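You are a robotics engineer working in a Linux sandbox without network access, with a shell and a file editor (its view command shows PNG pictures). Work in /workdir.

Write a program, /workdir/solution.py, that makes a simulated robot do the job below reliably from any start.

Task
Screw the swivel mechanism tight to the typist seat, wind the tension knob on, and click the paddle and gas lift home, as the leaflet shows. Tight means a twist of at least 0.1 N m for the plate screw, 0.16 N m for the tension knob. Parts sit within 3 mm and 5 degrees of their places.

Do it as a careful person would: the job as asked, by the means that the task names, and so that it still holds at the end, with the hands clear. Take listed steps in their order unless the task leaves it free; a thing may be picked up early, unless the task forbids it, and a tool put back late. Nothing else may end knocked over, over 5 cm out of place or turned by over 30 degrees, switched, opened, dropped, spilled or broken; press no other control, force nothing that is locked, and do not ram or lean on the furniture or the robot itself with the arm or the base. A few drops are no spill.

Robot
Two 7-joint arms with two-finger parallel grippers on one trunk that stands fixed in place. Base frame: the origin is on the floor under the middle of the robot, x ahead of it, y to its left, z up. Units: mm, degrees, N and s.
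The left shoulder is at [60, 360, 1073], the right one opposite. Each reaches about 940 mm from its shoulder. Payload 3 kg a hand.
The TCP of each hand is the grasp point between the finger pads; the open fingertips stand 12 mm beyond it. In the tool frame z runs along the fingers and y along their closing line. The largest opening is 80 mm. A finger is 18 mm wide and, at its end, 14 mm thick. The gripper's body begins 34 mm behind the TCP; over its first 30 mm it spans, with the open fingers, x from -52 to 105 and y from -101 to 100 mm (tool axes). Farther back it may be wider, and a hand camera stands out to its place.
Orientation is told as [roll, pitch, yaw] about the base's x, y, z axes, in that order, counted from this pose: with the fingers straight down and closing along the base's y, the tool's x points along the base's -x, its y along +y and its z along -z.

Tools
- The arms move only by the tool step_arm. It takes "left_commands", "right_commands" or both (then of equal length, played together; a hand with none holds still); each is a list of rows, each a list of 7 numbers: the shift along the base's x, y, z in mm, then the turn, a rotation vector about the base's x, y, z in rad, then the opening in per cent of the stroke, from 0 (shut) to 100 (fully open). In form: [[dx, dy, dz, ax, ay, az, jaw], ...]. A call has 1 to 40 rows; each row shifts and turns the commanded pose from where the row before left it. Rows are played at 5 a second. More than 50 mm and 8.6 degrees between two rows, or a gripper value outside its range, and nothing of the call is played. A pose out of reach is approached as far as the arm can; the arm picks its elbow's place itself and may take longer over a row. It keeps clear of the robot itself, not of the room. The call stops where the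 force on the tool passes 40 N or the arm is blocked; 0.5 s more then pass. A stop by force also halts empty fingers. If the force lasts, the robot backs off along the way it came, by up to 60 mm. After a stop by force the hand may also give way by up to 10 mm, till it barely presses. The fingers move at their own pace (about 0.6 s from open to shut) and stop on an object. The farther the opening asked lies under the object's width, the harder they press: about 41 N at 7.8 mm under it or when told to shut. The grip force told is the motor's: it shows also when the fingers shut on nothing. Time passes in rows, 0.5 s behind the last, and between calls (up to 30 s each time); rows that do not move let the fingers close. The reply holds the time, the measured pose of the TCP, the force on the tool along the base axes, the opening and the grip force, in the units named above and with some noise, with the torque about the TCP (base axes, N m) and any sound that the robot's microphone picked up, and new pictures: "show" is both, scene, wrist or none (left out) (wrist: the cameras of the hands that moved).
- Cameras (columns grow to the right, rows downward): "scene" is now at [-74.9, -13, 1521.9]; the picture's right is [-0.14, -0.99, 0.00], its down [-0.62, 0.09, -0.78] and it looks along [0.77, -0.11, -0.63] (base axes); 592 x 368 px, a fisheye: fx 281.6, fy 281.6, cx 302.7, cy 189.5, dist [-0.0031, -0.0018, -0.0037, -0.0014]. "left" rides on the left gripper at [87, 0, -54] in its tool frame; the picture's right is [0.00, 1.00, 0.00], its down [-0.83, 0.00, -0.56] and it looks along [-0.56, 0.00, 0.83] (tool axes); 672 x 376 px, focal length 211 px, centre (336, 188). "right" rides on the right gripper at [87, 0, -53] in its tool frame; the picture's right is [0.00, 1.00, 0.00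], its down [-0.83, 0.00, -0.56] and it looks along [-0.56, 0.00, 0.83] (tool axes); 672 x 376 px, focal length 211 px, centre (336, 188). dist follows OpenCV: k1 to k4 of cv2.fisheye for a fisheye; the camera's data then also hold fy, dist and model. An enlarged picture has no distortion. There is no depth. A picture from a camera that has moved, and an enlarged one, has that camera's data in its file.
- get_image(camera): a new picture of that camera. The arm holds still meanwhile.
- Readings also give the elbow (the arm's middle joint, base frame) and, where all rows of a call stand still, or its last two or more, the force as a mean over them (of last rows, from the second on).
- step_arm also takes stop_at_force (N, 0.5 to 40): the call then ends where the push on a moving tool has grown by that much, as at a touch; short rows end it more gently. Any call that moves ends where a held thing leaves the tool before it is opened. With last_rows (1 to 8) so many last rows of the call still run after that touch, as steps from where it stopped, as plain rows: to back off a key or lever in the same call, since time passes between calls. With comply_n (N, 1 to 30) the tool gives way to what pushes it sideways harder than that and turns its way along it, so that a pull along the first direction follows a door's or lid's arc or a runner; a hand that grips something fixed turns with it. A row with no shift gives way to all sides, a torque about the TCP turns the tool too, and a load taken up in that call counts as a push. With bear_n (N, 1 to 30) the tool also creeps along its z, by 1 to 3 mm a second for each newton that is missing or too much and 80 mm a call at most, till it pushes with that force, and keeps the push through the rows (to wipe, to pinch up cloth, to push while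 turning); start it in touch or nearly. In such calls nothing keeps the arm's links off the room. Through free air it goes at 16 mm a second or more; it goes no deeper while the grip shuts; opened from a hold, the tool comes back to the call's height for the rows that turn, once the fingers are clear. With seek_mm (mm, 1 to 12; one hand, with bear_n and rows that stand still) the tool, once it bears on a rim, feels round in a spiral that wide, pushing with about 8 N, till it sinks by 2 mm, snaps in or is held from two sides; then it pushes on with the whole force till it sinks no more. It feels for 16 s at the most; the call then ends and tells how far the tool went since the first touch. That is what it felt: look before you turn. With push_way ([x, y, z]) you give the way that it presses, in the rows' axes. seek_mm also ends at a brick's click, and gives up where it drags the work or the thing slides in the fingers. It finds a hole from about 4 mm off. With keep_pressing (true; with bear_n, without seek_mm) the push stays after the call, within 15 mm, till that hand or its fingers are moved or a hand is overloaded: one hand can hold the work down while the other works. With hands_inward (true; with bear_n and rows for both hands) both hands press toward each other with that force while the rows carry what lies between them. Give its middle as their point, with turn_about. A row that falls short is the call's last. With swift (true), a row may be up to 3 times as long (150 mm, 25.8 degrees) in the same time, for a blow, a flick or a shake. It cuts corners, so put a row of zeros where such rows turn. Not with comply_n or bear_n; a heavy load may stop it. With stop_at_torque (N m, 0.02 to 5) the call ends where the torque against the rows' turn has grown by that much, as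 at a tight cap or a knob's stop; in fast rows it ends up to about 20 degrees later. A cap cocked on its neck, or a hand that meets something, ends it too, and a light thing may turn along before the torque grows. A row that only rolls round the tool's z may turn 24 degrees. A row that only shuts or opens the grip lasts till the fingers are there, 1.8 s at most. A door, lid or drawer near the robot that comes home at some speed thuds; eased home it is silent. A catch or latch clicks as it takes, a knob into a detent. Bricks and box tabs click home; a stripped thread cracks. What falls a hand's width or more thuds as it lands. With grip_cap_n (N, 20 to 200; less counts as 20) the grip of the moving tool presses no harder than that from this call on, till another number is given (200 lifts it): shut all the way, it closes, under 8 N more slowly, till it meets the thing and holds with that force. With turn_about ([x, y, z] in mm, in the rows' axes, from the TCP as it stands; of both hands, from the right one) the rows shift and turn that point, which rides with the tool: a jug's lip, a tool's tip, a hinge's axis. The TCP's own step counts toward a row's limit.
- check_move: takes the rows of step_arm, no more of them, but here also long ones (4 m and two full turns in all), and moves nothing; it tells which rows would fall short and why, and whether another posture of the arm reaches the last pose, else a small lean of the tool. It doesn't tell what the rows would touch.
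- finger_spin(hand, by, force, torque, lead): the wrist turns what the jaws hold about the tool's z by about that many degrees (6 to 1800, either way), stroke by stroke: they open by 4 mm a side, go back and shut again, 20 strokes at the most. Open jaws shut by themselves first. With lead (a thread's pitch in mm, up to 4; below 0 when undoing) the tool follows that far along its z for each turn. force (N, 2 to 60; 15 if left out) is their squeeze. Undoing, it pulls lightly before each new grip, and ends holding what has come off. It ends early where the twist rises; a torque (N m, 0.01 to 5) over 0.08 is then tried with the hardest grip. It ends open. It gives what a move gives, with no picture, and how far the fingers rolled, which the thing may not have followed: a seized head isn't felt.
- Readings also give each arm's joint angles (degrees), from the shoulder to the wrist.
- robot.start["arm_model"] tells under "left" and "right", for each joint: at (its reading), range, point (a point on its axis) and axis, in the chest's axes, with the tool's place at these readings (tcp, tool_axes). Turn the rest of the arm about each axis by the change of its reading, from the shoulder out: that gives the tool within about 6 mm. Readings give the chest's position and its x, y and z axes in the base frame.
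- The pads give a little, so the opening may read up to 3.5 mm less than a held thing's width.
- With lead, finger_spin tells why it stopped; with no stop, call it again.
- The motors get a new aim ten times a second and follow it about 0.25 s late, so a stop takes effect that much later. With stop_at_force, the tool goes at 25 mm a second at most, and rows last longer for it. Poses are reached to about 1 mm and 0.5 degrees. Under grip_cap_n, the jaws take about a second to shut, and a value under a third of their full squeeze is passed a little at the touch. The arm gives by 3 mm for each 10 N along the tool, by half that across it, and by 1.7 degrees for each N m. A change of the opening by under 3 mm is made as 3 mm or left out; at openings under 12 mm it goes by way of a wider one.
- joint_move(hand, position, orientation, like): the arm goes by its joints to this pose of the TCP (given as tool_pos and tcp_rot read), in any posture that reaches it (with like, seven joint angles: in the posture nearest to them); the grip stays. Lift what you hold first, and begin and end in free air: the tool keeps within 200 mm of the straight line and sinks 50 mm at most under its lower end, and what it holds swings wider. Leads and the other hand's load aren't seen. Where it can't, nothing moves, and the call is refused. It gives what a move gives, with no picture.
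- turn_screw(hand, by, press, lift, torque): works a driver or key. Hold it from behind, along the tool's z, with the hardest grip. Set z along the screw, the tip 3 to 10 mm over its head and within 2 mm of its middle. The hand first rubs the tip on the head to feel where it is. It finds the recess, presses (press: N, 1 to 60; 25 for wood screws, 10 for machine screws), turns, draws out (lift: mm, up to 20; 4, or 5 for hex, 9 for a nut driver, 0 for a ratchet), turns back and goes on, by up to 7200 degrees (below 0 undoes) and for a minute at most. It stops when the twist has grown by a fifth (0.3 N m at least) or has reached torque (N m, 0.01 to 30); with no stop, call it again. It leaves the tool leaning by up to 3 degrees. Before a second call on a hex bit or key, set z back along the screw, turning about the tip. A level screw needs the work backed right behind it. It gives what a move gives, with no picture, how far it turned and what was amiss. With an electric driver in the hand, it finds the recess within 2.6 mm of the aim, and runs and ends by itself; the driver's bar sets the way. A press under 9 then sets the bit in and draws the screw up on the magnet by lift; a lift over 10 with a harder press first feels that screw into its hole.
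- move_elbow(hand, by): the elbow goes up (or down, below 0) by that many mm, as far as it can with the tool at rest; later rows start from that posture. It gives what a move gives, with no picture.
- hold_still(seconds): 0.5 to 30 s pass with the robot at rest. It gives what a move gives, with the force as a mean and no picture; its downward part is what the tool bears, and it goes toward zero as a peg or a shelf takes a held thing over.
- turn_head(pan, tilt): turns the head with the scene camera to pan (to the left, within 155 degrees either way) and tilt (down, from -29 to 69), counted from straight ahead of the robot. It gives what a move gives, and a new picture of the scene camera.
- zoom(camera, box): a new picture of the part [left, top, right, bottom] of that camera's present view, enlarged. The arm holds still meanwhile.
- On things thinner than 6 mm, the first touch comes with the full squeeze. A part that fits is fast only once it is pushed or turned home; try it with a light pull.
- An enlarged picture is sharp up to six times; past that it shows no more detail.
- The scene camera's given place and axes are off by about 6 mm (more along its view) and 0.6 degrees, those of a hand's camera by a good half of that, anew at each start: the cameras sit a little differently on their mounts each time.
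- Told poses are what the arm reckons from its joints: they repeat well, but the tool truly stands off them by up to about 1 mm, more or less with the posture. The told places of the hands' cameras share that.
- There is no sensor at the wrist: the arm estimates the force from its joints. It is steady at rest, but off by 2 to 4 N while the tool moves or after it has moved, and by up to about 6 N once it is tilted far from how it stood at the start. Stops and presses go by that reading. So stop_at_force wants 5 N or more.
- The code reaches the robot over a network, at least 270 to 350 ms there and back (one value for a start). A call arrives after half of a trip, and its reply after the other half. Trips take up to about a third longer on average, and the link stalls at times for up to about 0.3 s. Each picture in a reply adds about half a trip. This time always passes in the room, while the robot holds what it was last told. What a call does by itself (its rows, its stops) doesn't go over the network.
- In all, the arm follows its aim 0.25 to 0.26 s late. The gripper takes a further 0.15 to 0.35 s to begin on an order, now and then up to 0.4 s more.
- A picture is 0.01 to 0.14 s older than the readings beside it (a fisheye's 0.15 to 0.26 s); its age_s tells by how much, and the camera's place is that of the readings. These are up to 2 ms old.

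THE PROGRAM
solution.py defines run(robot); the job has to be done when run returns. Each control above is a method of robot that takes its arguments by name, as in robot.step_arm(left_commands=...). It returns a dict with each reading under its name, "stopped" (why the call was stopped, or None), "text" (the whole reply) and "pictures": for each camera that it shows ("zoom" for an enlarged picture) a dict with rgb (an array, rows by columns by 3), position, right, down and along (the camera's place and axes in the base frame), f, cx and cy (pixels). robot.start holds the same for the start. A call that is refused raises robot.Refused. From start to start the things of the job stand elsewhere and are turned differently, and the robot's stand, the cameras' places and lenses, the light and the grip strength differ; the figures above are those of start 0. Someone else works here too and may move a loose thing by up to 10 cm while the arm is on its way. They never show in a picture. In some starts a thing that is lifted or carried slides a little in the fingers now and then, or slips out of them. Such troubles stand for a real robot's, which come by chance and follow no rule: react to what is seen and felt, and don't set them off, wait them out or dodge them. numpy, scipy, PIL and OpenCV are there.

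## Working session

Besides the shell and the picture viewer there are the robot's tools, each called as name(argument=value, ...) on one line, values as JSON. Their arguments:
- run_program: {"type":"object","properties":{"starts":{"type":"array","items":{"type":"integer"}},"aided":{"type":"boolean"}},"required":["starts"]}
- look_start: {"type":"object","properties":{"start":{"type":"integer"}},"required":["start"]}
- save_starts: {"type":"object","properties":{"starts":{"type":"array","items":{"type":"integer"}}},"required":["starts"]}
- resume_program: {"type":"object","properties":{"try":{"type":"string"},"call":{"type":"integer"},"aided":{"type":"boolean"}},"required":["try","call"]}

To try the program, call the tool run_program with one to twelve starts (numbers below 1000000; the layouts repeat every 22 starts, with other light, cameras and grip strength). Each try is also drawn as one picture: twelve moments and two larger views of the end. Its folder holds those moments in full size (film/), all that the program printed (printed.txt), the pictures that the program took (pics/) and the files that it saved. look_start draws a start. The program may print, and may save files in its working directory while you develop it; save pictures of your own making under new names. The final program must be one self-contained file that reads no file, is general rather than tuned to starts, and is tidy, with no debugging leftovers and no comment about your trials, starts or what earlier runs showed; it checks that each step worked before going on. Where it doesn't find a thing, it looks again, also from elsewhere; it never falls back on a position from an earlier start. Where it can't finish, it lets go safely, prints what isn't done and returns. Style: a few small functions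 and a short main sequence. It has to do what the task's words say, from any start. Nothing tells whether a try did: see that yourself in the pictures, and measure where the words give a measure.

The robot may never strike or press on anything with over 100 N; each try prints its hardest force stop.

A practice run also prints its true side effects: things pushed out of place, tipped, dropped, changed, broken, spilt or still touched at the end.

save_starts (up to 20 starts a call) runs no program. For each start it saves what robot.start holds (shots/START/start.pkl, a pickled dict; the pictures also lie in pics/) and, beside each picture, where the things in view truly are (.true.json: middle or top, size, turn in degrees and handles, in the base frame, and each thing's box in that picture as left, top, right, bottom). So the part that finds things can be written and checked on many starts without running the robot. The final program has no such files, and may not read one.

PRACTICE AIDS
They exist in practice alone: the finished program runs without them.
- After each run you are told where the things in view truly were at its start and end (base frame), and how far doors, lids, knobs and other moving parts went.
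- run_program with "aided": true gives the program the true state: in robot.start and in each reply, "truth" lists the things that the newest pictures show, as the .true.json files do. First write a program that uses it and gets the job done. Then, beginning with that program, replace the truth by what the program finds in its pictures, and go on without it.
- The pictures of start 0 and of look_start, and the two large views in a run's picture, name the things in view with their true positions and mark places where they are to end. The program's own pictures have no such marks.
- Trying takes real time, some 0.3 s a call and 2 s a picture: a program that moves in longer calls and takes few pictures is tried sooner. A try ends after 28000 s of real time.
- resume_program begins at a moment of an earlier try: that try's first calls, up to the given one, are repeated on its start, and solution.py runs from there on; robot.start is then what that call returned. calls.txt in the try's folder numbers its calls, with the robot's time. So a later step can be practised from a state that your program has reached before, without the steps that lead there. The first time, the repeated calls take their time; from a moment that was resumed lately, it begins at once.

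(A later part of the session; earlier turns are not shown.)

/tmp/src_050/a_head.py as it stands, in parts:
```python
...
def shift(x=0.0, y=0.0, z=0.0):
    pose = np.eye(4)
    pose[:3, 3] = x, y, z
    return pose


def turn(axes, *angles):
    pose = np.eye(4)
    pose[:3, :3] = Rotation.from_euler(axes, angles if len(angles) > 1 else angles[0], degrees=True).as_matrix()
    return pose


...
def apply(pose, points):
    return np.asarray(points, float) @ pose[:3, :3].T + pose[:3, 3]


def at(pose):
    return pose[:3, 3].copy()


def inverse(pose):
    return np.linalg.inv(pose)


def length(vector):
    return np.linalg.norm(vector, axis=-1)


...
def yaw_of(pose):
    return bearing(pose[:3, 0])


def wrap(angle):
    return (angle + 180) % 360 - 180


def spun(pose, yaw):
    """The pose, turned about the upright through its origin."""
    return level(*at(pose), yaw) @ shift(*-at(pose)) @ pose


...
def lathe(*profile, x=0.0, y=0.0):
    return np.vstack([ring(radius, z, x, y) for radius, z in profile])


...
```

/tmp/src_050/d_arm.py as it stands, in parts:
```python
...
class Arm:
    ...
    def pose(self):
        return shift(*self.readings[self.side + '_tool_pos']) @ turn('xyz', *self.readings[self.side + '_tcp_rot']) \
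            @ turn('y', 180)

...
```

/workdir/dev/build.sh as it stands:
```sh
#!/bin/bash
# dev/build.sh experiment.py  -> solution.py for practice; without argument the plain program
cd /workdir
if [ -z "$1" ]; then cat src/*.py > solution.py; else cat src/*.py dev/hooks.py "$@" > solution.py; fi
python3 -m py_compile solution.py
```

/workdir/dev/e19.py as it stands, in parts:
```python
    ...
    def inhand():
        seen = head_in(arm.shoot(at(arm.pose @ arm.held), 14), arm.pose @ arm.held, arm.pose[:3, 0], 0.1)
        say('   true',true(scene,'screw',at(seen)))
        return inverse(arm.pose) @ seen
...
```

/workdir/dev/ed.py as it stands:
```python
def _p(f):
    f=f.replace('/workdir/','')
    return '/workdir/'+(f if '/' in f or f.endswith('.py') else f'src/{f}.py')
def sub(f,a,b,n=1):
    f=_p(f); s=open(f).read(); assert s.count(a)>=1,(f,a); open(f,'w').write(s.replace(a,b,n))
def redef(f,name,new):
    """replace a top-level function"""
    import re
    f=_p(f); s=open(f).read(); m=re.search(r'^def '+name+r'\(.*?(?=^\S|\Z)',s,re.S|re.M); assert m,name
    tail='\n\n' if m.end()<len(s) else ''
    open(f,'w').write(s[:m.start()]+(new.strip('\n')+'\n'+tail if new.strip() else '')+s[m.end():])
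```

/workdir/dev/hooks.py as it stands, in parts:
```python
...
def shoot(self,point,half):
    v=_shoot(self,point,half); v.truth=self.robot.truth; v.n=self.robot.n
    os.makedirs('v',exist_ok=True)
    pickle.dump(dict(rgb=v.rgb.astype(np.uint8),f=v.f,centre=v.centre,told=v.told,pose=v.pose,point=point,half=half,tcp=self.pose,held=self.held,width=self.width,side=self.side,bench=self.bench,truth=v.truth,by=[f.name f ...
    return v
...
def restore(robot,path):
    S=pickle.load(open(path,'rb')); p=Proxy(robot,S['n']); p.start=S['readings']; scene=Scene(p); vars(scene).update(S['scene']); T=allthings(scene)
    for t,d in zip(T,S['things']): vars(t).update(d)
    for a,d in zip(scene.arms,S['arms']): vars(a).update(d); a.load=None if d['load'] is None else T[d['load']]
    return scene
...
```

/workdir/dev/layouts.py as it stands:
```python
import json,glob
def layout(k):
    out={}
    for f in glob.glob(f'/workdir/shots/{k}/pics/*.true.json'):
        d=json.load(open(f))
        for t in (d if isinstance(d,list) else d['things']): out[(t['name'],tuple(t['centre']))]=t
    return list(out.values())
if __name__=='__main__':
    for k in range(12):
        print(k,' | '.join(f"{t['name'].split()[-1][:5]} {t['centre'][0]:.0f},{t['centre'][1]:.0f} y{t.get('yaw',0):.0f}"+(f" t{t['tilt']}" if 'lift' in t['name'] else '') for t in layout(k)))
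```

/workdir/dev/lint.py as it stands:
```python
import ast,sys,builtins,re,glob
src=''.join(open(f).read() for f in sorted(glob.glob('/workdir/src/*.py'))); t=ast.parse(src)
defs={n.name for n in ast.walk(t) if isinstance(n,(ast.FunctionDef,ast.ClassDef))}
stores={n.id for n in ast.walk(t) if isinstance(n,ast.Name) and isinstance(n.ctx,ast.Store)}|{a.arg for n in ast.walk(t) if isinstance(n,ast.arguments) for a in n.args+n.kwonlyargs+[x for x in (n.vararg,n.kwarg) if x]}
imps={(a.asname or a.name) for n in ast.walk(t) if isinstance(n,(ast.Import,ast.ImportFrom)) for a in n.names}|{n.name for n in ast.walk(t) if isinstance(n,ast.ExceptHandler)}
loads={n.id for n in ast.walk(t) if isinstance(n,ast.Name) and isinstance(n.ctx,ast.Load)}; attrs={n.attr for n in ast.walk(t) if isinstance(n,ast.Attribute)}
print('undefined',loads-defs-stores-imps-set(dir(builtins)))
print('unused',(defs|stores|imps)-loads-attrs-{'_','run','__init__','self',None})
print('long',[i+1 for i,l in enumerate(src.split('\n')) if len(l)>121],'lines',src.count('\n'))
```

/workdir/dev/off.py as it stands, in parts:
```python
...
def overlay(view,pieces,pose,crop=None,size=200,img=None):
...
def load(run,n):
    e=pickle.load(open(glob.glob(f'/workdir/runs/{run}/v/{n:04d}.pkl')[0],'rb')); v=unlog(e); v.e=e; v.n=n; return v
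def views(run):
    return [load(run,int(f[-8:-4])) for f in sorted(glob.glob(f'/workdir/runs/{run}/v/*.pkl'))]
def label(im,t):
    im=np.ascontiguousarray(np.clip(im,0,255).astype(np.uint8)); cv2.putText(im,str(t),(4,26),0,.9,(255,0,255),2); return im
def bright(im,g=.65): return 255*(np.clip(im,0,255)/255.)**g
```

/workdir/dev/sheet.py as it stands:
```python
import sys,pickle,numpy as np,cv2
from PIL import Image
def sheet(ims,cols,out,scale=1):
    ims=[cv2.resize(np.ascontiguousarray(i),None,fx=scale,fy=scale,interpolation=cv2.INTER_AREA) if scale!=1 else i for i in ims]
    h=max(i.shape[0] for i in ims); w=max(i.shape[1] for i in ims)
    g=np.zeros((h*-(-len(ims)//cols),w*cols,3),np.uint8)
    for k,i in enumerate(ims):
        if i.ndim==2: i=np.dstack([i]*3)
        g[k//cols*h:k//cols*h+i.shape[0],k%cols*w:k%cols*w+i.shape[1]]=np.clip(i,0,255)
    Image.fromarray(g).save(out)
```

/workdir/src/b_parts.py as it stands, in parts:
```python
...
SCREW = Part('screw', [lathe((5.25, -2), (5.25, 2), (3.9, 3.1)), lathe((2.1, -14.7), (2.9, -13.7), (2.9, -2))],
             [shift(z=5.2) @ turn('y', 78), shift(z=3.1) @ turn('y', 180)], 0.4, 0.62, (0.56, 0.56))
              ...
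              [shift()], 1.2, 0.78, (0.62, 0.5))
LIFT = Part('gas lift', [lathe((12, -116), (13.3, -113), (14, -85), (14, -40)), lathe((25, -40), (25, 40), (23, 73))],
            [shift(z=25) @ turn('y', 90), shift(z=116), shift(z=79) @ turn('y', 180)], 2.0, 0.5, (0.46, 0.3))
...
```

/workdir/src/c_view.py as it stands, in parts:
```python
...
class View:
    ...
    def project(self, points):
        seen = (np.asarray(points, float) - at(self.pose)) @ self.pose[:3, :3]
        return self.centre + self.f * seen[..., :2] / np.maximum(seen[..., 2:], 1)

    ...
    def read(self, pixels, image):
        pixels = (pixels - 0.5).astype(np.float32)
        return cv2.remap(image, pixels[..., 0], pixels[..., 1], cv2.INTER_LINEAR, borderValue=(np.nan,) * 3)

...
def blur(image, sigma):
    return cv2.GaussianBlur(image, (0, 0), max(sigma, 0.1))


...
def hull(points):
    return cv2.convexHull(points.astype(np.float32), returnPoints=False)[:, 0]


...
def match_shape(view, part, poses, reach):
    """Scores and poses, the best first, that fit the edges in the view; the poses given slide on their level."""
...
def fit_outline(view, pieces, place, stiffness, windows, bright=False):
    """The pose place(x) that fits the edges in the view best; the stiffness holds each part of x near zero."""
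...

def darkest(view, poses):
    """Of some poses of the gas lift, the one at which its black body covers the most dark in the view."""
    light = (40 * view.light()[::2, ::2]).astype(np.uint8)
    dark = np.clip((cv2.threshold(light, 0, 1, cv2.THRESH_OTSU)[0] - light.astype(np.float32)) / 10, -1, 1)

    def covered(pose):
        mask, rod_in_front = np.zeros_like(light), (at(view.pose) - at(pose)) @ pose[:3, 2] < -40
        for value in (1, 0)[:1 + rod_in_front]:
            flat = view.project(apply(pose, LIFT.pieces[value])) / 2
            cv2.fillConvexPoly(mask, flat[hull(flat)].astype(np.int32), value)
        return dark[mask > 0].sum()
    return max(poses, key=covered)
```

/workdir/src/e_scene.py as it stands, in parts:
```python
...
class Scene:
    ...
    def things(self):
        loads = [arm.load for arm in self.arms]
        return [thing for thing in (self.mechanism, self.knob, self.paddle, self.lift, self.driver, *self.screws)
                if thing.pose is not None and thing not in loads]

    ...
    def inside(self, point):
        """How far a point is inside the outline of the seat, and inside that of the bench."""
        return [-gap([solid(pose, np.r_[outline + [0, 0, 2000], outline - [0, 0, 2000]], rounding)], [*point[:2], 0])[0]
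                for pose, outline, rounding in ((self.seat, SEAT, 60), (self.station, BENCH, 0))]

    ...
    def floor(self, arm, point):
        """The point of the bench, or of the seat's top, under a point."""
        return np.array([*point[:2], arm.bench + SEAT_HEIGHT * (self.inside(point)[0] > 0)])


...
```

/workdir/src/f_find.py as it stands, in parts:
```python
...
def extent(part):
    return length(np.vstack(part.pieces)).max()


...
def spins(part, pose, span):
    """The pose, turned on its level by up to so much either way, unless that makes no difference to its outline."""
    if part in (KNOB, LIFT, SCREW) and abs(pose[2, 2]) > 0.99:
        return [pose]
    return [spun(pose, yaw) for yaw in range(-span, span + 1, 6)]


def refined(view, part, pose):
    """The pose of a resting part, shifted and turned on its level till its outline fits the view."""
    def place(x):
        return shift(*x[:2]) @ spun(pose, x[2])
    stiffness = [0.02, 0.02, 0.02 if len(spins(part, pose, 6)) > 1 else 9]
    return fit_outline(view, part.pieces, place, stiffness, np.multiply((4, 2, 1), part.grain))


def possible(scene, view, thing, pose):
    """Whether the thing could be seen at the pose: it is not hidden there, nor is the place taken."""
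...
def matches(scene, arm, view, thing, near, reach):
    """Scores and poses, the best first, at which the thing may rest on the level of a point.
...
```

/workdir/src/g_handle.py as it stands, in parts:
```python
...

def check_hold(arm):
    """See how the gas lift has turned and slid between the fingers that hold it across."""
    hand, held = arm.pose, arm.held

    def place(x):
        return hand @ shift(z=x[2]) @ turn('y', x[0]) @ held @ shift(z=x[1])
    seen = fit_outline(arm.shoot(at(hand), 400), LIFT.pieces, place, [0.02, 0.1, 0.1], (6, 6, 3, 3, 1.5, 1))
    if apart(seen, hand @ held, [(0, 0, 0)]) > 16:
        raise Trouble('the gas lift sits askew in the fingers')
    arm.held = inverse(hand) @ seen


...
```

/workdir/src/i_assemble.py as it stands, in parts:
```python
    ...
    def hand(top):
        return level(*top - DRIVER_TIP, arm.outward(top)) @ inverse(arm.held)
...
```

View /workdir/my/a.png

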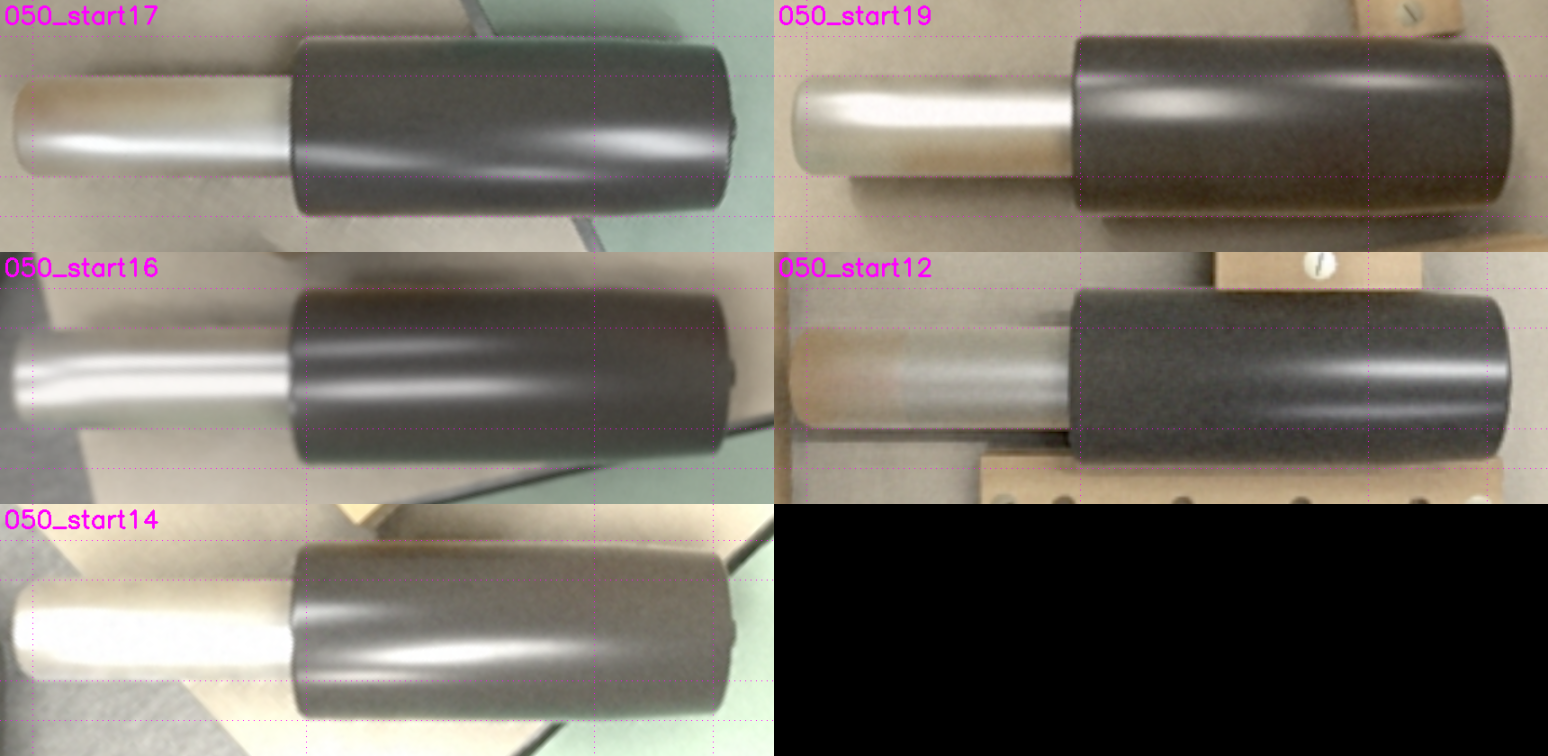

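```bash
cd /workdir; cat > /tmp/e.py <<'E'
exec(open('/workdir/dev/ed.py').read())
sub('b_parts',"lathe((25, -40), (25, 40), (23, 73))","lathe((24, -40), (24, 45), (22, 72))")
redef('c_view','darkest','''def darkest(view, poses):
    """Of some poses of the gas lift, the one at which the outline of its black body is the darkest inside."""
    light = view.light()
    middle = cv2.threshold((40 * light).astype(np.uint8), 0, 1, cv2.THRESH_OTSU)[0] / 40
    light = np.clip(light, middle - 0.5, middle + 0.5)
    rims = blur(light, 5) - light

    def score(pose):
        mask, rod_in_front = np.zeros(light.shape, np.uint8), (at(view.pose) - at(pose)) @ pose[:3, 2] < -40
        for piece in (1, 0)[:1 + rod_in_front]:
            flat = view.project(apply(pose, LIFT.pieces[piece] * [0.97, 0.97, 1])) - 0.5
            cv2.fillConvexPoly(mask, (16 * flat[hull(flat)]).astype(np.int32), piece, shift=4)
        return cv2.mean(rims, mask)[0] * cv2.countNonZero(mask)
    return max(poses, key=score)
''')
E
python3 /tmp/e.py; cat > /tmp/q.py <<'E'
exec(open('/workdir/dev/off.py').read())
L=pickle.load(open('/workdir/dev/inhand.pkl','rb')); ims=[]
for r,n in L:
    v=load(r,n); hand,held=v.e['tcp'],v.e['held']
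    def place(x, held=held): return hand @ shift(0,x[3],x[2]) @ turn('y', x[0]) @ held @ shift(z=x[1])
    T=[x for x in (v.e['truth'] or []) if 'lift' in x['name']]
    tl=lambda p:round(float(np.degrees(np.arccos(p[2,2]))))
    e=lambda p:T and round(float(length(apply(p,[0,0,-18.5])-T[0]['centre'])),1)
    p=darkest(v,map(place,product(range(-36,37,2),range(-16,17,2),(-4,-2,0,2,4),[0]))); out=[f'{tl(p)} {e(p)}'.ljust(10)]
    for S,W in (([0.02,0.1,0.1,9],(3,1.5,1)),([0.02,0.1,0.1,.3],(3,1.5,1)),([0.02,0.1,0.1,.1],(3,3,1.5,1,1))):
        q=fit_outline(v,LIFT.pieces,lambda x:place(x,inverse(hand)@p),S,W)
        out.append(f'{tl(q)} {e(q)} {at(inverse(hand@held)@q).round(1)}'.ljust(32))
    print(r[1:3],r[9:],str(n).ljust(3),T and T[0]['tilt'],'\t',*out)
E
python3 /tmp/q.py
```

```text
49 27 53  91 	 88 6.4     92 6.9 [-1.  -0.9  9.1]          92 6.9 [-0.9 -0.9  9.1]          92 6.8 [-1.  -0.9  9. ]         
49 27 55  2 	 2 3.4      1 2.1 [ 0.2 -0.9  1.8]           1 2.0 [ 0.3 -0.9  1.8]           1 2.2 [ 0.2 -0.9  1.6]          
49 27 71  120 	 120 2.3    120 2.9 [16.8  0.5  9.6]         119 2.9 [16.7  0.5  9.7]         119 2.9 [16.7  0.5  9.7]        
49 27 73  30 	 30 2.8     30 4.3 [17.5  0.6 11. ]          30 4.3 [17.4  0.6 10.9]          30 4.4 [17.5  0.6 11.2]         
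49 27 87  91 	 84 7.5     89 1.6 [ 1.2 -0.4  1.3]          88 2.0 [ 1.8 -0.4  1.3]          91 3.1 [-1.1 -0.4  1.6]         
49 27 89  3 	 4 2.7      3 2.9 [2.5 0.2 3. ]              3 3.0 [2.5 0.2 3. ]              3 3.1 [2.2 0.2 3. ]             
49 27 106 91 	 96 2.8     97 3.0 [ 4.   0.3 -0.2]          97 2.8 [ 3.8  0.1 -0. ]          96 4.6 [5.5 0.5 1. ]            
49 27 108 6 	 8 4.2      7 2.8 [ 4.  -0.5 -5. ]           7 2.7 [ 4.  -0.6 -4.9]           7 2.1 [ 4.4 -0.9 -4.6]          
50 16 542 [] 	 26 []      29 [] [9.2 0.5 5.4]              29 [] [9.1 0.5 5.4]              29 [] [9.1 0.4 5.4]             
50 16 570 [] 	 8 []       5 [] [3.6 0.9 1. ]               5 [] [3.7 0.9 1. ]               5 [] [3.7 0.9 1. ]              
50 16 618 [] 	 4 []       2 [] [3.1 1.9 3. ]               4 [] [1.2 1.6 2.5]               6 [] [-0.2  1.4  2.2]           
50 16 652 [] 	 4 []       12 [] [1.  1.  1.7]              12 [] [1.1 1.1 1.7]              12 [] [1.1 0.9 1.7]             
50 16 687 [] 	 10 []      10 [] [  4.5   1.4 -14.7]        11 [] [  4.2   1.5 -14.9]        9 [] [  5.2   1.3 -14.5]        
50 17 548 [] 	 4 []       1 [] [-0.2 -0.   0.4]            1 [] [-0.  -0.   0.3]            2 [] [-2.8 -0.   0.8]           
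50 19 592 [] 	 0 []       0 [] [-0.1  0.3  1.5]            0 [] [-0.3  0.4  1.4]            0 [] [-0.3  0.4  1.5]           
51 18 122 2 	 4 8.0      3 5.9 [-2.3 -0.7  4.1]           3 5.9 [-2.3 -0.8  4.1]           2 5.1 [-1.7 -0.7  3.9]          
51 18 139 1 	 2 2.4      1 3.3 [-1.2 -1.4  2.2]           1 3.1 [-1.2 -1.3  2.3]           1 3.3 [-1.2 -1.4  2.3]          
51 18 160 1 	 2 1.4      0 1.3 [-0.3 -0.6 -0.1]           0 1.4 [-0.4 -0.6 -0.1]           0 1.3 [-0.3 -0.6 -0.1]          
51 18 179 1 	 1 0.7      1 2.6 [-0.8 -0.7  1.5]           1 2.6 [-0.8 -0.8  1.5]           1 2.6 [-0.9 -0.7  1.5]          
51 18 197 2 	 6 6.6      3 3.7 [ 4.  -0.3  2.5]           2 2.9 [ 2.4 -0.3  2.6]           1 3.0 [ 1.7 -0.3  2.6]          
51 21 133 1 	 4 2.1      0 1.0 [-1.3 -0.9 -0.5]           0 1.0 [-1.3 -0.9 -0.5]           0 1.0 [-1.3 -0.9 -0.5]          
51 21 159 6 	 6 1.2      6 0.7 [2.7 0.2 0.5]              6 0.7 [2.6 0.2 0.5]              6 0.6 [2.7 0.3 0.6]             
51 21 180 24 	 22 1.7     25 1.8 [ 7.8 -0.   0.8]          24 1.8 [ 7.8 -0.1  0.8]          25 1.8 [ 7.7 -0.1  0.8]         
51 21 200 1 	 2 5.2      1 4.3 [2.  0.7 3.2]              1 4.3 [2.  0.7 3.2]              2 4.3 [2.1 0.7 3.2]             
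```

```bash
cd /workdir; cat > /tmp/q.py <<'E'
exec(open('/workdir/dev/off.py').read())
L=pickle.load(open('/workdir/dev/inhand.pkl','rb'))
for prof in (((24,-40),(24,45),(22,72)),((24,-40),(24,45),(22.8,71),(21,73)),((24.3,-40),(24.3,45),(23,73)),((24,-40),(24,45),(23.2,73))):
  LIFT.pieces[1]=lathe(*prof); E=[]
  for r,n in L:
    v=load(r,n); hand,held=v.e['tcp'],v.e['held']
    T=[x for x in (v.e['truth'] or []) if 'lift' in x['name']]
    if not T: continue
    def place(x, held=held): return hand @ shift(z=x[2]) @ turn('y', x[0]) @ held @ shift(z=x[1])
    p=darkest(v,map(place,product(range(-36,37,2),range(-16,17,2),(-4,-2,0,2,4))))
    q=fit_outline(v,LIFT.pieces,lambda x:place(x,inverse(hand)@p),[0.02,0.1,0.1],(3,3,1.5,1))
    E.append((np.degrees(np.arccos(q[2,2]))-T[0]['tilt'],length(apply(q,[0,0,-18.5])-T[0]['centre'])))
  E=np.array(E); print(prof,abs(E).mean(0),'\n ',E[:,0].round().astype(int),'\n ',E[:,1].round().astype(int))
E
python3 /tmp/q.py
```

```text
((24, -40), (24, 45), (22, 72)) [1.38 3.32] 
  [0 1 2 2 0 0 7 2 0 1 0 1 2 2 0 1 1] 
  [7 2 3 3 3 3 4 4 5 1 2 4 4 2 1 2 5]
((24, -40), (24, 45), (22.8, 71), (21, 73)) [0.84 3.1 ] 
  [-1 -1 -1  0  0 -1 -1  2  1  1  0  1  2  2  0  1  0] 
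  [5 6 4 6 3 3 1 3 1 1 2 4 4 2 1 2 4]
((24.3, -40), (24.3, 45), (23, 73)) [0.95 2.47] 
  [ 0  0 -1 -1  0  0  0  2 -1  2  0  3  1  2  0  0  0] 
  [6 5 3 4 2 1 1 3 2 1 2 4 4 1 1 1 3]
((24, -40), (24, 45), (23.2, 73)) [0.81 2.88] 
  [ 0  0 -1  0  1 -1 -1  2  1  1  0  1  1  2  0  1  0] 
  [5 5 4 6 3 2 1 4 1 1 2 4 3 2 1 2 2]
```

```bash
cd /workdir; cat > /tmp/e.py <<'E'
exec(open('/workdir/dev/ed.py').read())
sub('b_parts',"lathe((24, -40), (24, 45), (22, 72))","lathe((24.3, -40), (24.3, 45), (23, 73))")
redef('f_find','refined','''def refined(view, part, pose):
    """The pose of a resting part, shifted and turned on its level till its outline fits the view."""
    def place(x):
        return shift(*x[:2]) @ spun(pose, x[2])
    turns, windows = len(spins(part, pose, 6)) > 1, np.multiply((4, 2, 1), part.grain)
    if part is LIFT and turns:
        pose, windows = darkest(view, map(place, product(*[range(-12, 13, 2)] * 2, range(-20, 21, 2)))), (3, 2)
    return fit_outline(view, part.pieces, place, [0.02, 0.02, 0.02 if turns else 9], windows)
''')
redef('g_handle','check_hold','''def check_hold(arm):
    """See how the gas lift has turned and slid between the fingers that hold it across."""
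    def place(x):
        return arm.pose @ shift(z=x[2]) @ turn('y', x[0]) @ arm.held @ shift(z=x[1])
    view = arm.shoot(at(arm.pose), 400)
    arm.held = inverse(arm.pose) @ darkest(view, map(place, product(range(-36, 37, 2), range(-16, 17, 2), range(-4, 5, 2))))
    arm.held = inverse(arm.pose) @ fit_outline(view, LIFT.pieces, place, [0.02, 0.1, 0.1], (3, 3, 1.5, 1))
''')
E
python3 /tmp/e.py; cat > /tmp/q.py <<'E'
exec(open('/workdir/dev/fake.py').read())
ims=[]
for r in ('050_start16','050_start12','050_start19','050_start17','050_start21','050_start18'):
  scene=restore(None,f'/workdir/runs/{r}/ck_survey.pkl'); arm=scene.right; c=0
  for t in scene.things():
      if t.part is SCREW: t.pose=None
  for v in views(r):
    take_=('take'==v.e['by'][-1] or 'take' in v.e['by'][-2:]) and abs(v.e['half']-extent(LIFT)-10)<1
    if not(take_ or abs(v.e['half']-15-1.25*extent(LIFT))<1) or (r!='050_start16' and c>1): continue
    near=scene.floor(arm,v.e['point']); F=matches(scene,arm,v,scene.lift,near,15+extent(LIFT)/4)
    if not F: print(r,v.n,'none'); continue
    t=time.time(); p=refined(v,LIFT,F[0][1]); c+=1
    print(r,v.n,take_,round(float(F[0][0]),2),at(p)-at(F[0][1]),round(wrap(yaw_of(p)-yaw_of(F[0][1])),1),round(time.time()-t,1))
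    ims.append(label(bright(overlay(v,LIFT.pieces,p,135,270)),f'{r[9:]} {v.n}'))
sheet(ims[:24],6,'/workdir/my/a.png',1)
E
python3 /tmp/q.py
```

```text
050_start16 53 False 0.71 [1.   0.24 0.  ] -2.9 0.6
050_start16 533 False 0.71 [-0.28 -3.    0.  ] -2.8 0.6
050_start16 536 True 0.57 [-10.34  -1.67   0.  ] -7.8 0.6
050_start16 561 False 0.72 [0.22 0.06 0.  ] -1.2 0.5
050_start16 564 True 0.59 [-9.79 -0.81  0.  ] -6.3 0.6
050_start16 598 False 0.74 [-4.54  8.23  0.  ] -10.0 0.5
050_start16 601 True 0.47 [-10.81   1.87   0.  ] -3.8 0.6
050_start16 603 False 0.77 [-0.43 -0.76  0.  ] 1.9 0.6
050_start16 609 False 0.73 [ 1.48 -1.76  0.  ] -3.9 0.6
050_start16 612 True 0.51 [-11.21   1.07   0.  ] 5.5 0.6
050_start16 642 False 0.72 [-4.91 11.72  0.  ] -8.8 0.6
050_start16 645 True 0.59 [-9.28  2.33  0.  ] 2.8 0.6
050_start16 678 False 0.74 [1.32 3.39 0.  ] -0.2 0.5
050_start16 681 True 0.52 [-12.26   3.55   0.  ] -0.7 0.6
050_start12 53 False 0.61 [-0.08 -3.04  0.  ] -3.0 0.5
050_start12 588 False 0.64 [-0.16 -2.37  0.  ] -2.9 0.6
050_start19 55 False 0.63 [-2.63  1.05  0.  ] -2.7 0.5
050_start19 568 False 0.64 [-2.21  0.05  0.  ] -2.6 0.5
050_start17 53 False 0.76 [-1.27  0.3   0.  ] 2.8 0.5
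050_start17 538 False 0.75 [-0.14  0.45  0.  ] 2.8 0.5
050_start21 53 False 0.66 [-2.  -0.6  0. ] 3.1 0.6
050_start21 187 False 0.72 [-5.46  0.85  0.  ] -2.9 0.5
050_start18 53 False 0.66 [-1.41  0.42  0.  ] 2.8 0.6
050_start18 74 False 0.61 [-1.78  0.76  0.  ] 2.9 0.6
```

View /workdir/my/a.png

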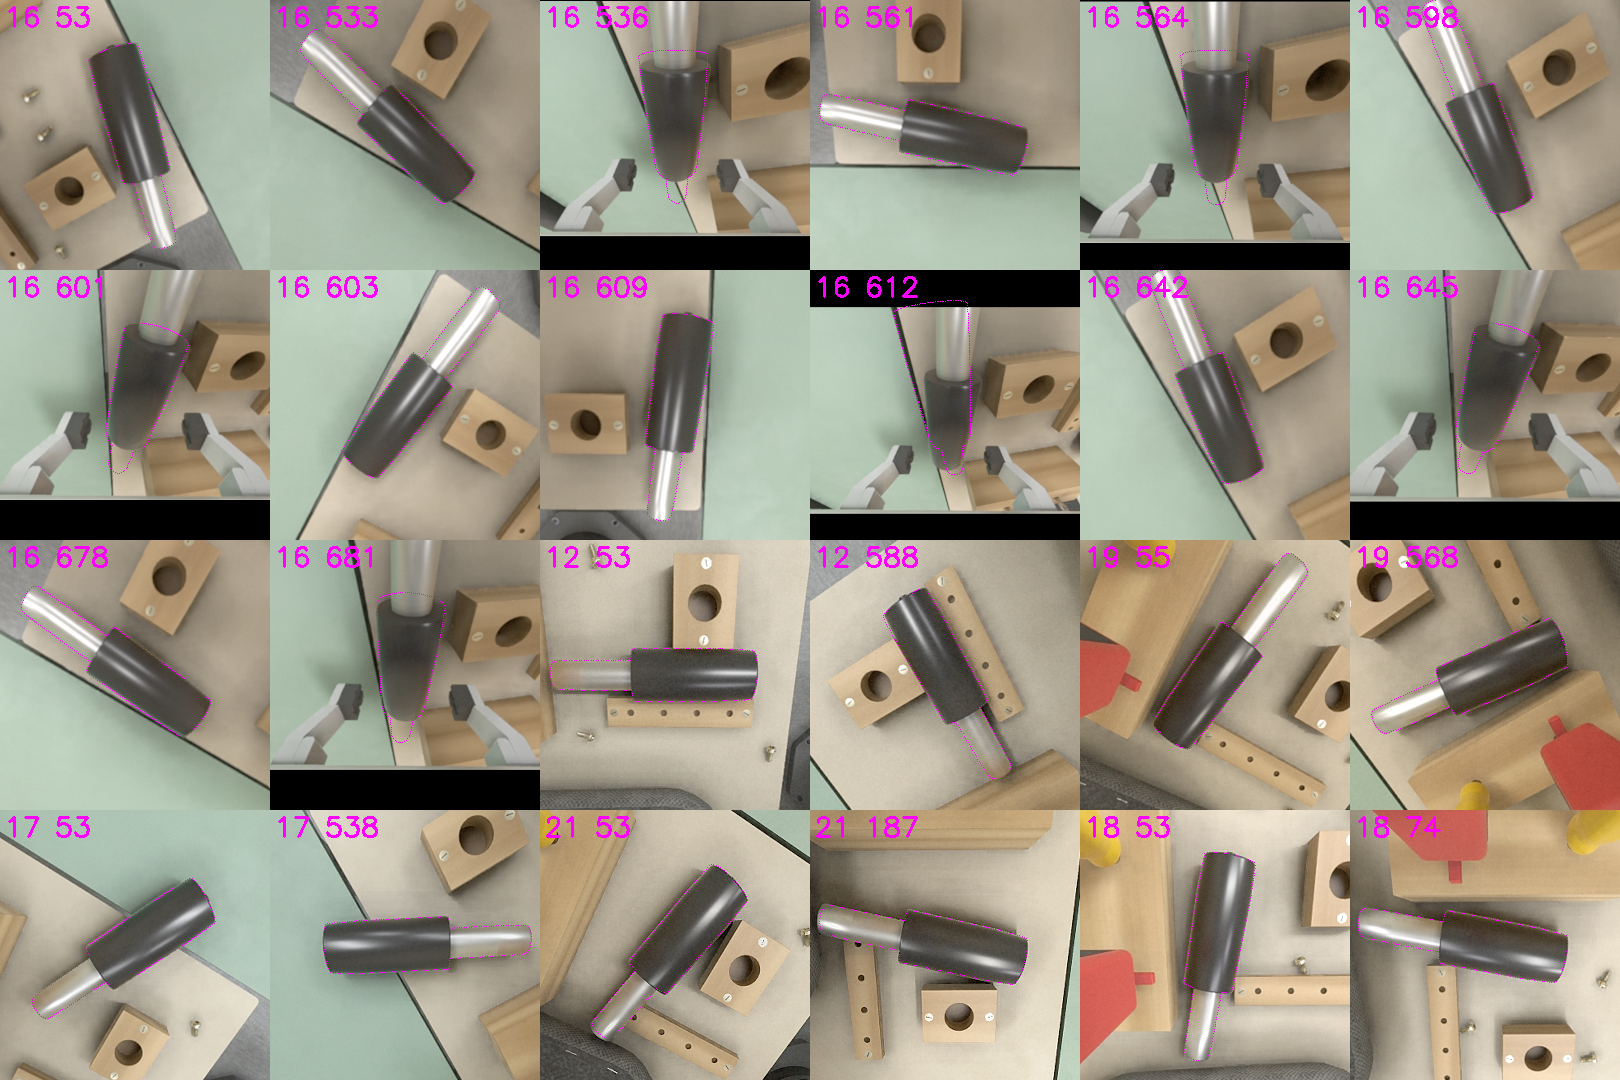

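```bash
cd /workdir; cat > /tmp/q.py <<'E'
exec(open('/workdir/dev/fake.py').read())
ims=[]
for r in ('050_start16','050_start19','050_start17','051_start21','051_start18'):
  scene=restore(None,f'/workdir/runs/050_start{r[9:]}/ck_survey.pkl'); arm=scene.right; was=None
  for t in scene.things():
      if t.part is SCREW: t.pose=None
  for v in views(r):
    if abs(v.e['half']-15-1.25*extent(LIFT))<1:
        F=matches(scene,arm,v,scene.lift,scene.floor(arm,v.e['point']),15+extent(LIFT)/4)
        was=refined(v,LIFT,F[0][1]) if F else None
    elif abs(v.e['half']-extent(LIFT)-10)<1 and was is not None and abs(was[2,2])<.5:
        seen=match_shape(v,LIFT,spins(LIFT,was,6),16)
        if not seen: print(r,v.n,'none'); continue
        p=refined(v,LIFT,seen[0][1]); d=inverse(was)@p
        print(r,v.n,round(float(seen[0][0]),2),at(d),round(wrap(yaw_of(p)-yaw_of(was)),1))
        ims.append(label(bright(overlay(v,LIFT.pieces,p,135,270)),f'{r[9:]} {v.n}'))
sheet(ims[:18],6,'/workdir/my/a.png',1)
E
python3 /tmp/q.py; dev/build.sh dev/full.py; python3 dev/lint.py | tail -20
```

```text
050_start16 536 0.44 [ 0.   -0.74 -1.22] 0.0
050_start16 564 0.44 [ 0.   -0.45 -1.31] 0.1
050_start16 601 0.39 [ 0.   -0.85 -0.89] -0.2
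050_start16 612 none
050_start16 645 0.45 [ 0.   -0.92 -1.13] -0.2
050_start16 681 0.41 [ 0.   -0.93 -0.98] -0.1
050_start19 582 0.34 [ 0.   -0.54 -0.32] -0.4
050_start17 541 0.62 [0.   0.27 0.79] 0.0
051_start21 113 0.58 [0.   0.12 1.2 ] 0.2
051_start21 127 0.6 [ 0.   -0.03 -1.33] 0.0
051_start21 153 0.62 [ 0.   -0.38 -1.14] 0.1
051_start21 173 0.51 [ 0.   -0.32 -1.3 ] 0.0
051_start21 193 0.62 [0.   0.08 1.12] 0.1
051_start18 115 0.53 [-0.   -0.23  0.98] 0.5
051_start18 133 0.5 [-0.   -0.06 -3.26] -0.1
051_start18 154 0.57 [-0.    0.3   0.14] -0.2
051_start18 173 0.47 [-0.    0.38 -0.11] 0.1
051_start18 191 0.56 [-0.   -0.81  1.13] 0.7
undefined set()
unused {'own'}
long [134, 390, 801, 909, 935, 938, 1038, 1093, 1232, 1234, 1324, 1391, 1454, 1719] lines 1900
```

View /workdir/my/a.png

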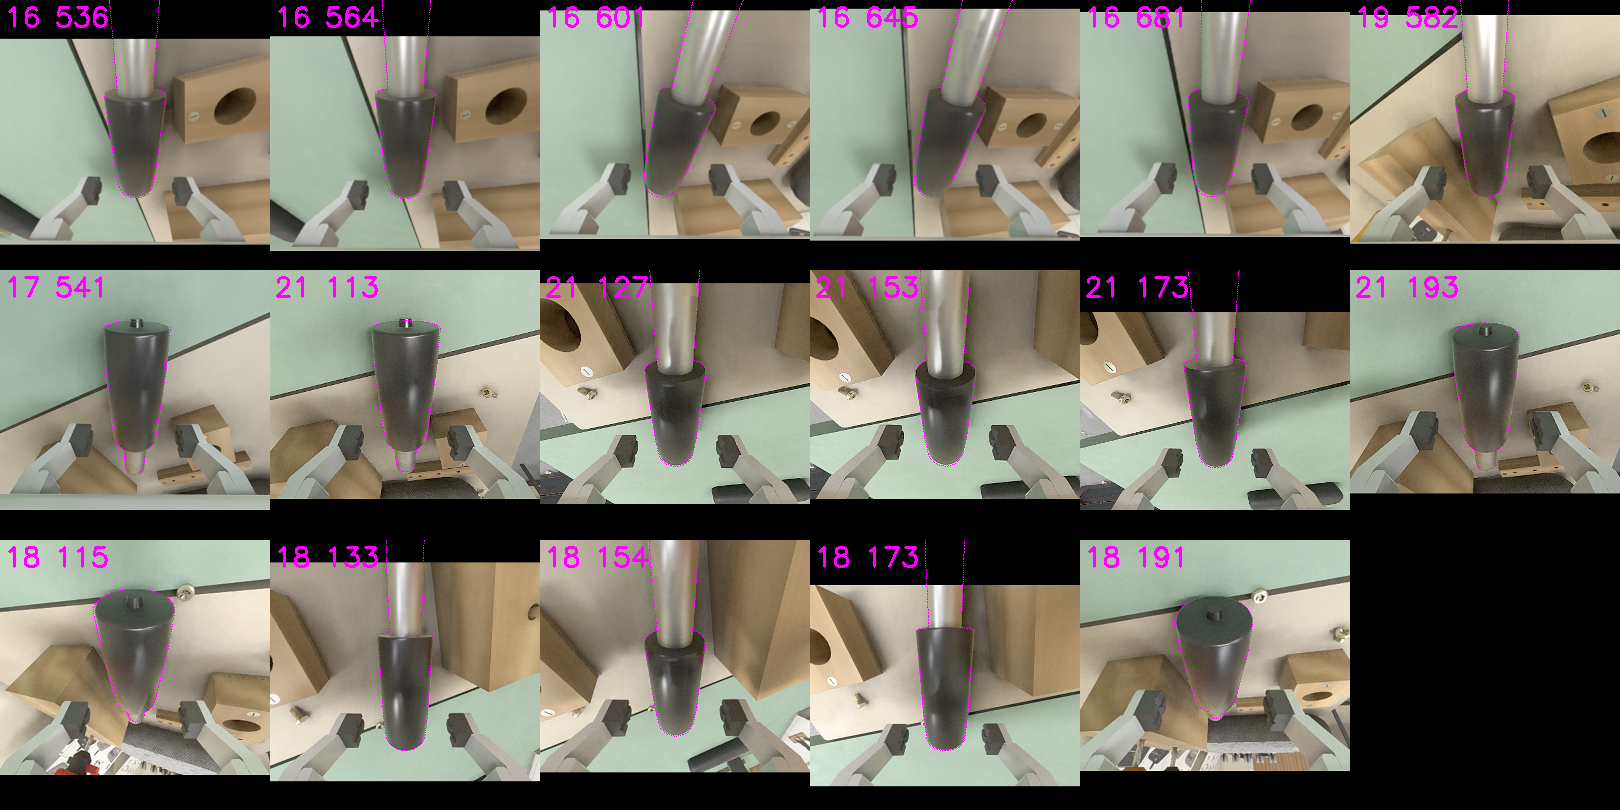

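```bash
cd /workdir; rm -rf /tmp/src_054; cp -r src /tmp/src_054; cat dev/full.py; dev/build.sh dev/full.py
```

```text
(no output)
```

run_program(starts=[34,35,36,37,38,39,40,41,42,43,44,51])

```text
start 34: the program ran to its end; ended at 645 s after 276 calls; force stops 0; side effects: none; picture: runs/054_start34/film.png
truly, at the start (base frame, mm): typist seat middle [748.0, -82.0, 767.0], turned -90.0 degrees; swivel mechanism middle [682.0, 265.0, 770.0], turned -30.0 degrees; plate screw middle [535.0, -287.0, 744.0], turned 142.0 degrees; plate screw middle [716.0, -478.0, 744.0], turned -72.0 degrees; plate screw middle [551.0, -111.0, 744.0], turned -91.0 degrees; tension knob middle [860.0, 351.0, 754.0], turned 41.0 degrees; lever paddle middle [910.0, 248.0, 750.0], turned -107.0 degrees; short gas lift middle [659.0, -373.0, 764.0], turned -95.0 degrees; electric cross screwdriver middle [805.0, -362.0, 899.0], turned -90.0 degrees; way bar (green end pushed in: it drives in; red: o middle [800.0, -362.0, 848.0], slid to 5.0 (shut -5.0, open 5.0); cross screwdriver middle [805.0, -447.0, 841.0], turned -90.0 degrees; electric cross screwdriver shaft middle [806.0, -362.0, 795.0], turned to -0.0 degrees (shut 0.0, open 360.0)
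truly, at the end (base frame, mm): typist seat middle [761.0, -8.0, 767.0], turned -95.0 degrees; swivel mechanism middle [682.0, 265.0, 770.0], turned -30.0 degrees; plate screw middle [638.0, 3.0, 799.0], turned 45.0 degrees; plate screw middle [636.0, -39.0, 799.0], turned 47.0 degrees; plate screw middle [639.0, 47.0, 799.0], turned 45.0 degrees; plate screw middle [646.0, 85.0, 799.0], turned -60.0 degrees; tension knob middle [860.0, 351.0, 754.0], turned 41.0 degrees; lever paddle middle [910.0, 248.0, 750.0], turned -107.0 degrees; short gas lift middle [659.0, -373.0, 764.0], turned -96.0 degrees; stool castor middle [597.0, 537.0, 782.0], turned -90.0 degrees
truly, parts that move: way bar (green end pushed in: it drives in; red: o slides from -5 (shut) to 5 (open) mm: 5 at the start, 5 to 5 on the way, 5 at the end; electric cross screwdriver shaft turns from 0 (shut) to 360 (open) degrees: -0 at the start, -0 to -0 on the way, -0 at the end
mmanded pose is now the measured one
stand_clear: the left hand did not get where it should: stopped in row 1 (left hand): the arm was blocked (arm near the other arm); the commanded pose is now the measured one
   #260 step_arm > hardest press of base, trunk or arm so far: 36 N | stopped in row 1 (left hand): the arm was blocked (arm near the other arm); the commanded pose is now the measured one
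 RECOVERED # 263
   #264 step_arm > hardest press of base, trunk or arm so far: 36 N | stopped in row 1 (left hand): the arm was blocked (arm near the other arm); the commanded pose is now the measured one
stand_clear: the left hand did not get where it should: stopped in row 1 (left hand): the arm was blocked (arm near the other arm); the commanded pose is now the measured one
   #266 step_arm > hardest press of base, trunk or arm so far: 36 N | stopped in row 2 (left hand): the arm was blocked (arm near the other arm); the commanded pose is now the measured one
   #268 step_arm > right hand out of reach, approached as far as the arm can: row 3 (row 3: the arm would meet the other arm; short by 5.0 mm and 0.0 degrees) | the left forearm leant on something, up to 5 N | hardest press of base, trunk or arm so far: 36 N | stopped in row 3 (left hand): the arm was blocked (arm near the other arm); the commande
 RECOVERED # 268
   #269 step_arm > hardest press of base, trunk or arm so far: 36 N | stopped in row 1 (left hand): the arm was blocked (arm near the other arm); the commanded pose is now the measured one
stand_clear: the left hand did not get where it should: stopped in row 1 (left hand): the arm was blocked (arm near the other arm); the commanded pose is now the measured one
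   #271 step_arm > hardest press of base, trunk or arm so far: 36 N | stopped in row 2 (left hand): the arm was blocked (arm near the other arm); the commanded pose is now the measured one
   #273 step_arm > right hand out of reach, approached as far as the arm can: row 2 (row 2: the arm would meet the other arm; short by 5.0 mm and 0.0 degrees) | hardest press of base, trunk or arm so far: 36 N | stopped in row 2 (left hand): the arm was blocked (arm near the other arm); the commanded pose is now the measured one
 RECOVERED # 273
   #276 joint_move > hardest press of base, trunk or arm so far: 36 N
Not done: draw the seat near; set the mechanism on the seat; stand the screws in their holes; drive the screws tight; wind the tension knob on; click the paddle home; click the gas lift home

start 35: the program ran to its end; ended at 644 s after 270 calls; force stops 2, the hardest at 40 N; side effects: none; picture: runs/054_start35/film.png
truly, at the start (base frame, mm): typist seat middle [770.0, 95.0, 767.0], turned -88.0 degrees; swivel mechanism middle [673.0, 412.0, 770.0], turned -8.0 degrees; plate screw middle [697.0, -178.0, 744.0], turned 160.0 degrees; plate screw middle [735.0, -229.0, 744.0], turned -35.0 degrees; plate screw middle [568.0, -39.0, 744.0], turned -123.0 degrees; plate screw middle [739.0, -110.0, 744.0], turned 168.0 degrees; tension knob middle [910.0, 342.0, 754.0], turned 143.0 degrees; lever paddle middle [931.0, 499.0, 750.0], turned -148.0 degrees; short gas lift middle [552.0, -244.0, 766.0], turned -98.0 degrees; electric cross screwdriver middle [805.0, -163.0, 899.0], turned -90.0 degrees; cross screwdriver middle [805.0, -248.0, 841.0], turned -90.0 degrees; way bar (green end pushed in: it drives in; red: o middle [800.0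, -163.0, 848.0], slid to 5.0 (shut -5.0, open 5.0); electric cross screwdriver shaft middle [806.0, -163.0, 795.0], turned to -0.0 degrees (shut 0.0, open 360.0)
truly, at the end (base frame, mm): typist seat middle [770.0, 95.0, 767.0], turned -88.0 degrees; swivel mechanism middle [673.0, 412.0, 770.0], turned -8.0 degrees; plate screw middle [644.0, 70.0, 799.0], turned 62.0 degrees; plate screw middle [735.0, -229.0, 744.0], turned -35.0 degrees; plate screw middle [648.0, 53.0, 799.0], turned -29.0 degrees; plate screw middle [739.0, -110.0, 744.0], turned 168.0 degrees; tension knob middle [910.0, 342.0, 754.0], turned 143.0 degrees; lever paddle middle [931.0, 499.0, 750.0], turned -148.0 degrees; short gas lift middle [552.0, -244.0, 766.0], turned -98.0 degrees; electric cross screwdriver middle [805.0, -163.0, 899.0], turned -90.0 degrees; way bar (green end pushed in: it drives in; red: o middle [800.0, -163.0, 848.0], slid to 5.0 (shut -5.0, open 5.0); cross screwdriver middle [805.0, -248.0, 841.0], turned -90.0 degrees; electric cross screwdriver shaft middle [806.0, -163.0, 795.0], turned to -0.0 degrees (shut 0.0, open 360.0)
truly, parts that move: way bar (green end pushed in: it drives in; red: o slides from -5 (shut) to 5 (open) mm: 5 at the start, 5 to 5 on the way, 5 at the end; electric cross screwdriver shaft turns from 0 (shut) to 360 (open) degrees: -0 at the start, -0 to -0 on the way, -0 at the end
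.  -0.1  0.3] [-1.2 -0.6  0.1]
 inspect 172 screw True [647.8  91.7 797.6] y-180.0 []
 carried False right screw # 172
 carried False left screw # 172
 carried False right screw # 172
 carried False left screw # 172
   feel drag # 175 False [0.1 0.4 0.4] [ 0.   0.  -0.7]
 inspect 179 screw True [647.7  92.  797.6] y0.0 []
 carried False right screw # 179
 carried False left screw # 179
 carried False right screw # 179
 carried False left screw # 179
   feel drag # 182 False [ 0.  -0.4  0.2] [ 0.7 -1.3  1.5]
 inspect 186 screw True [647.9  91.8 797.6] y-180.0 []
 carried False right screw # 186
 carried False left screw # 186
 carried False right screw # 186
 carried False left screw # 186
   feel drag # 189 False [-0.2 -0.   0.4] [ 0.1 -0.8  2.6]
 inspect 193 screw True [647.8  91.6 797.6] y0.0 []
TROUBLE # 193 lay_ready < lay_screws
lay_screws: a screw could not be laid ready
 RECOVERED # 195
seat right [770.   97.5 794.9] y-88.2 []
 inspect 200 screw True [565.8 -31.7 745.1] y108.2 []
 take right screw [566.2 -31.6 745.1] y107.9 lean [-21. -40.] cost 28.4 w 9.4 # 208
 carried True right screw # 218
 inspect 220 screw True [642.5  52.2 800.1] y-158.6 []
TROUBLE # 222 follow < cross < travel < look < glances < inspect < find < lay_ready < lay_screws
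lay_screws: the right hand did not get where it should: out of reach
 RECOVERED # 224
TROUBLE # 226 follow < cross < travel < look < find_seat < lay_screws
lay_screws: the right hand did not get where it should: out of reach
 RECOVERED # 228
TROUBLE # 230 follow < cross < travel < look < find_seat < lay_screws
lay_screws: the right hand did not get where it should: out of reach
 RECOVERED # 232
TROUBLE # 234 follow < cross < travel < look < find_seat < lay_screws
lay_screws: the right hand did not get where it should: out of reach
 RECOVERED # 237
stand_clear: row 1 steps farther than a row can; nothing moved
 RECOVERED # 243
stand_clear: row 1 steps farther than a row can; nothing moved
 RECOVERED # 249
stand_clear: row 1 steps farther than a row can; nothing moved
 RECOVERED # 255
stand_clear: row 1 steps farther than a row can; nothing moved
 RECOVERED # 261
stand_clear: row 1 steps farther than a row can; nothing moved
 RECOVERED # 267
stand_clear: row 1 steps farther than a row can; nothing moved
Not done: lay the screws ready; draw the seat near; set the mechanism on the seat; stand the screws in their holes; drive the screws tight; wind the tension knob on; click the paddle home; click the gas lift home

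start 36: the program ran to its end; ended at 1622 s after 606 calls; force stops 1, the hardest at 40 N; side effects: none; picture: runs/054_start36/film.png
truly, at the start (base frame, mm): typist seat middle [771.0, 41.0, 767.0], turned -85.0 degrees; swivel mechanism middle [704.0, 390.0, 770.0], turned -130.0 degrees; plate screw middle [604.0, -226.0, 744.0], turned -16.0 degrees; plate screw middle [688.0, -224.0, 744.0], turned 137.0 degrees; plate screw middle [557.0, -231.0, 744.0], turned 102.0 degrees; plate screw middle [689.0, -294.0, 744.0], turned -159.0 degrees; tension knob middle [935.0, 275.0, 754.0], turned -11.0 degrees; lever paddle middle [887.0, 413.0, 750.0], turned -120.0 degrees; short gas lift middle [574.0, -348.0, 765.0], turned -43.0 degrees; cross screwdriver middle [805.0, -297.0, 841.0], turned -90.0 degrees; electric cross screwdriver middle [805.0, -212.0, 899.0], turned -90.0 degrees; way bar (green end pushed in: it drives in; red: o middle [800.0, -212.0, 848.0], slid to 5.0 (shut -5.0, open 5.0); electric cross screwdriver shaft middle [806.0, -212.0, 795.0], turned to -0.0 degrees (shut 0.0, open 360.0)
truly, at the end (base frame, mm): typist seat middle [655.0, 47.0, 767.0], turned -83.0 degrees; swivel mechanism middle [657.0, 25.0, 825.0], turned -83.0 degrees; plate screw middle [704.0, 123.0, 793.0], turned -8.0 degrees; plate screw middle [603.0, -15.0, 793.0], turned 92.0 degrees; plate screw middle [590.0, 96.0, 793.0], turned 23.0 degrees; tension knob middle [613.0, 44.0, 855.0], turned -16.0 degrees; lever paddle middle [670.0, -106.0, 831.0], turned -83.0 degrees; short gas lift middle [682.0, 52.0, 923.0], turned -121.0 degrees
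truly, parts that move: way bar (green end pushed in: it drives in; red: o slides from -5 (shut) to 5 (open) mm: 5 at the start, 5 to 5 on the way, 5 at the end; electric cross screwdriver shaft turns from 0 (shut) to 360 (open) degrees: -0 at the start, -7791 to -0 on the way, -7790.9 at the end
w 38.7 # 475
 carried True left knob # 481
 inspect 483 knob True [812.5 276.9 738.9] y-90.0 []
 take left knob [813.3 277.8 738.9] y-90.0 lean [-0. -0.] cost 0.0 w 39.7 # 490
   shape circle 492 [-0.6  0.2  0. ] [0.74, 0.34]
   feel mate # 501 True [-0.8  0.3  8.7] [-0.8 -1.  -0.5]
  mate knob # 501 [-0.8  0.3 -6.3]
   #502 finger_spin > fingers rolled: 1110.0 | strokes: 7
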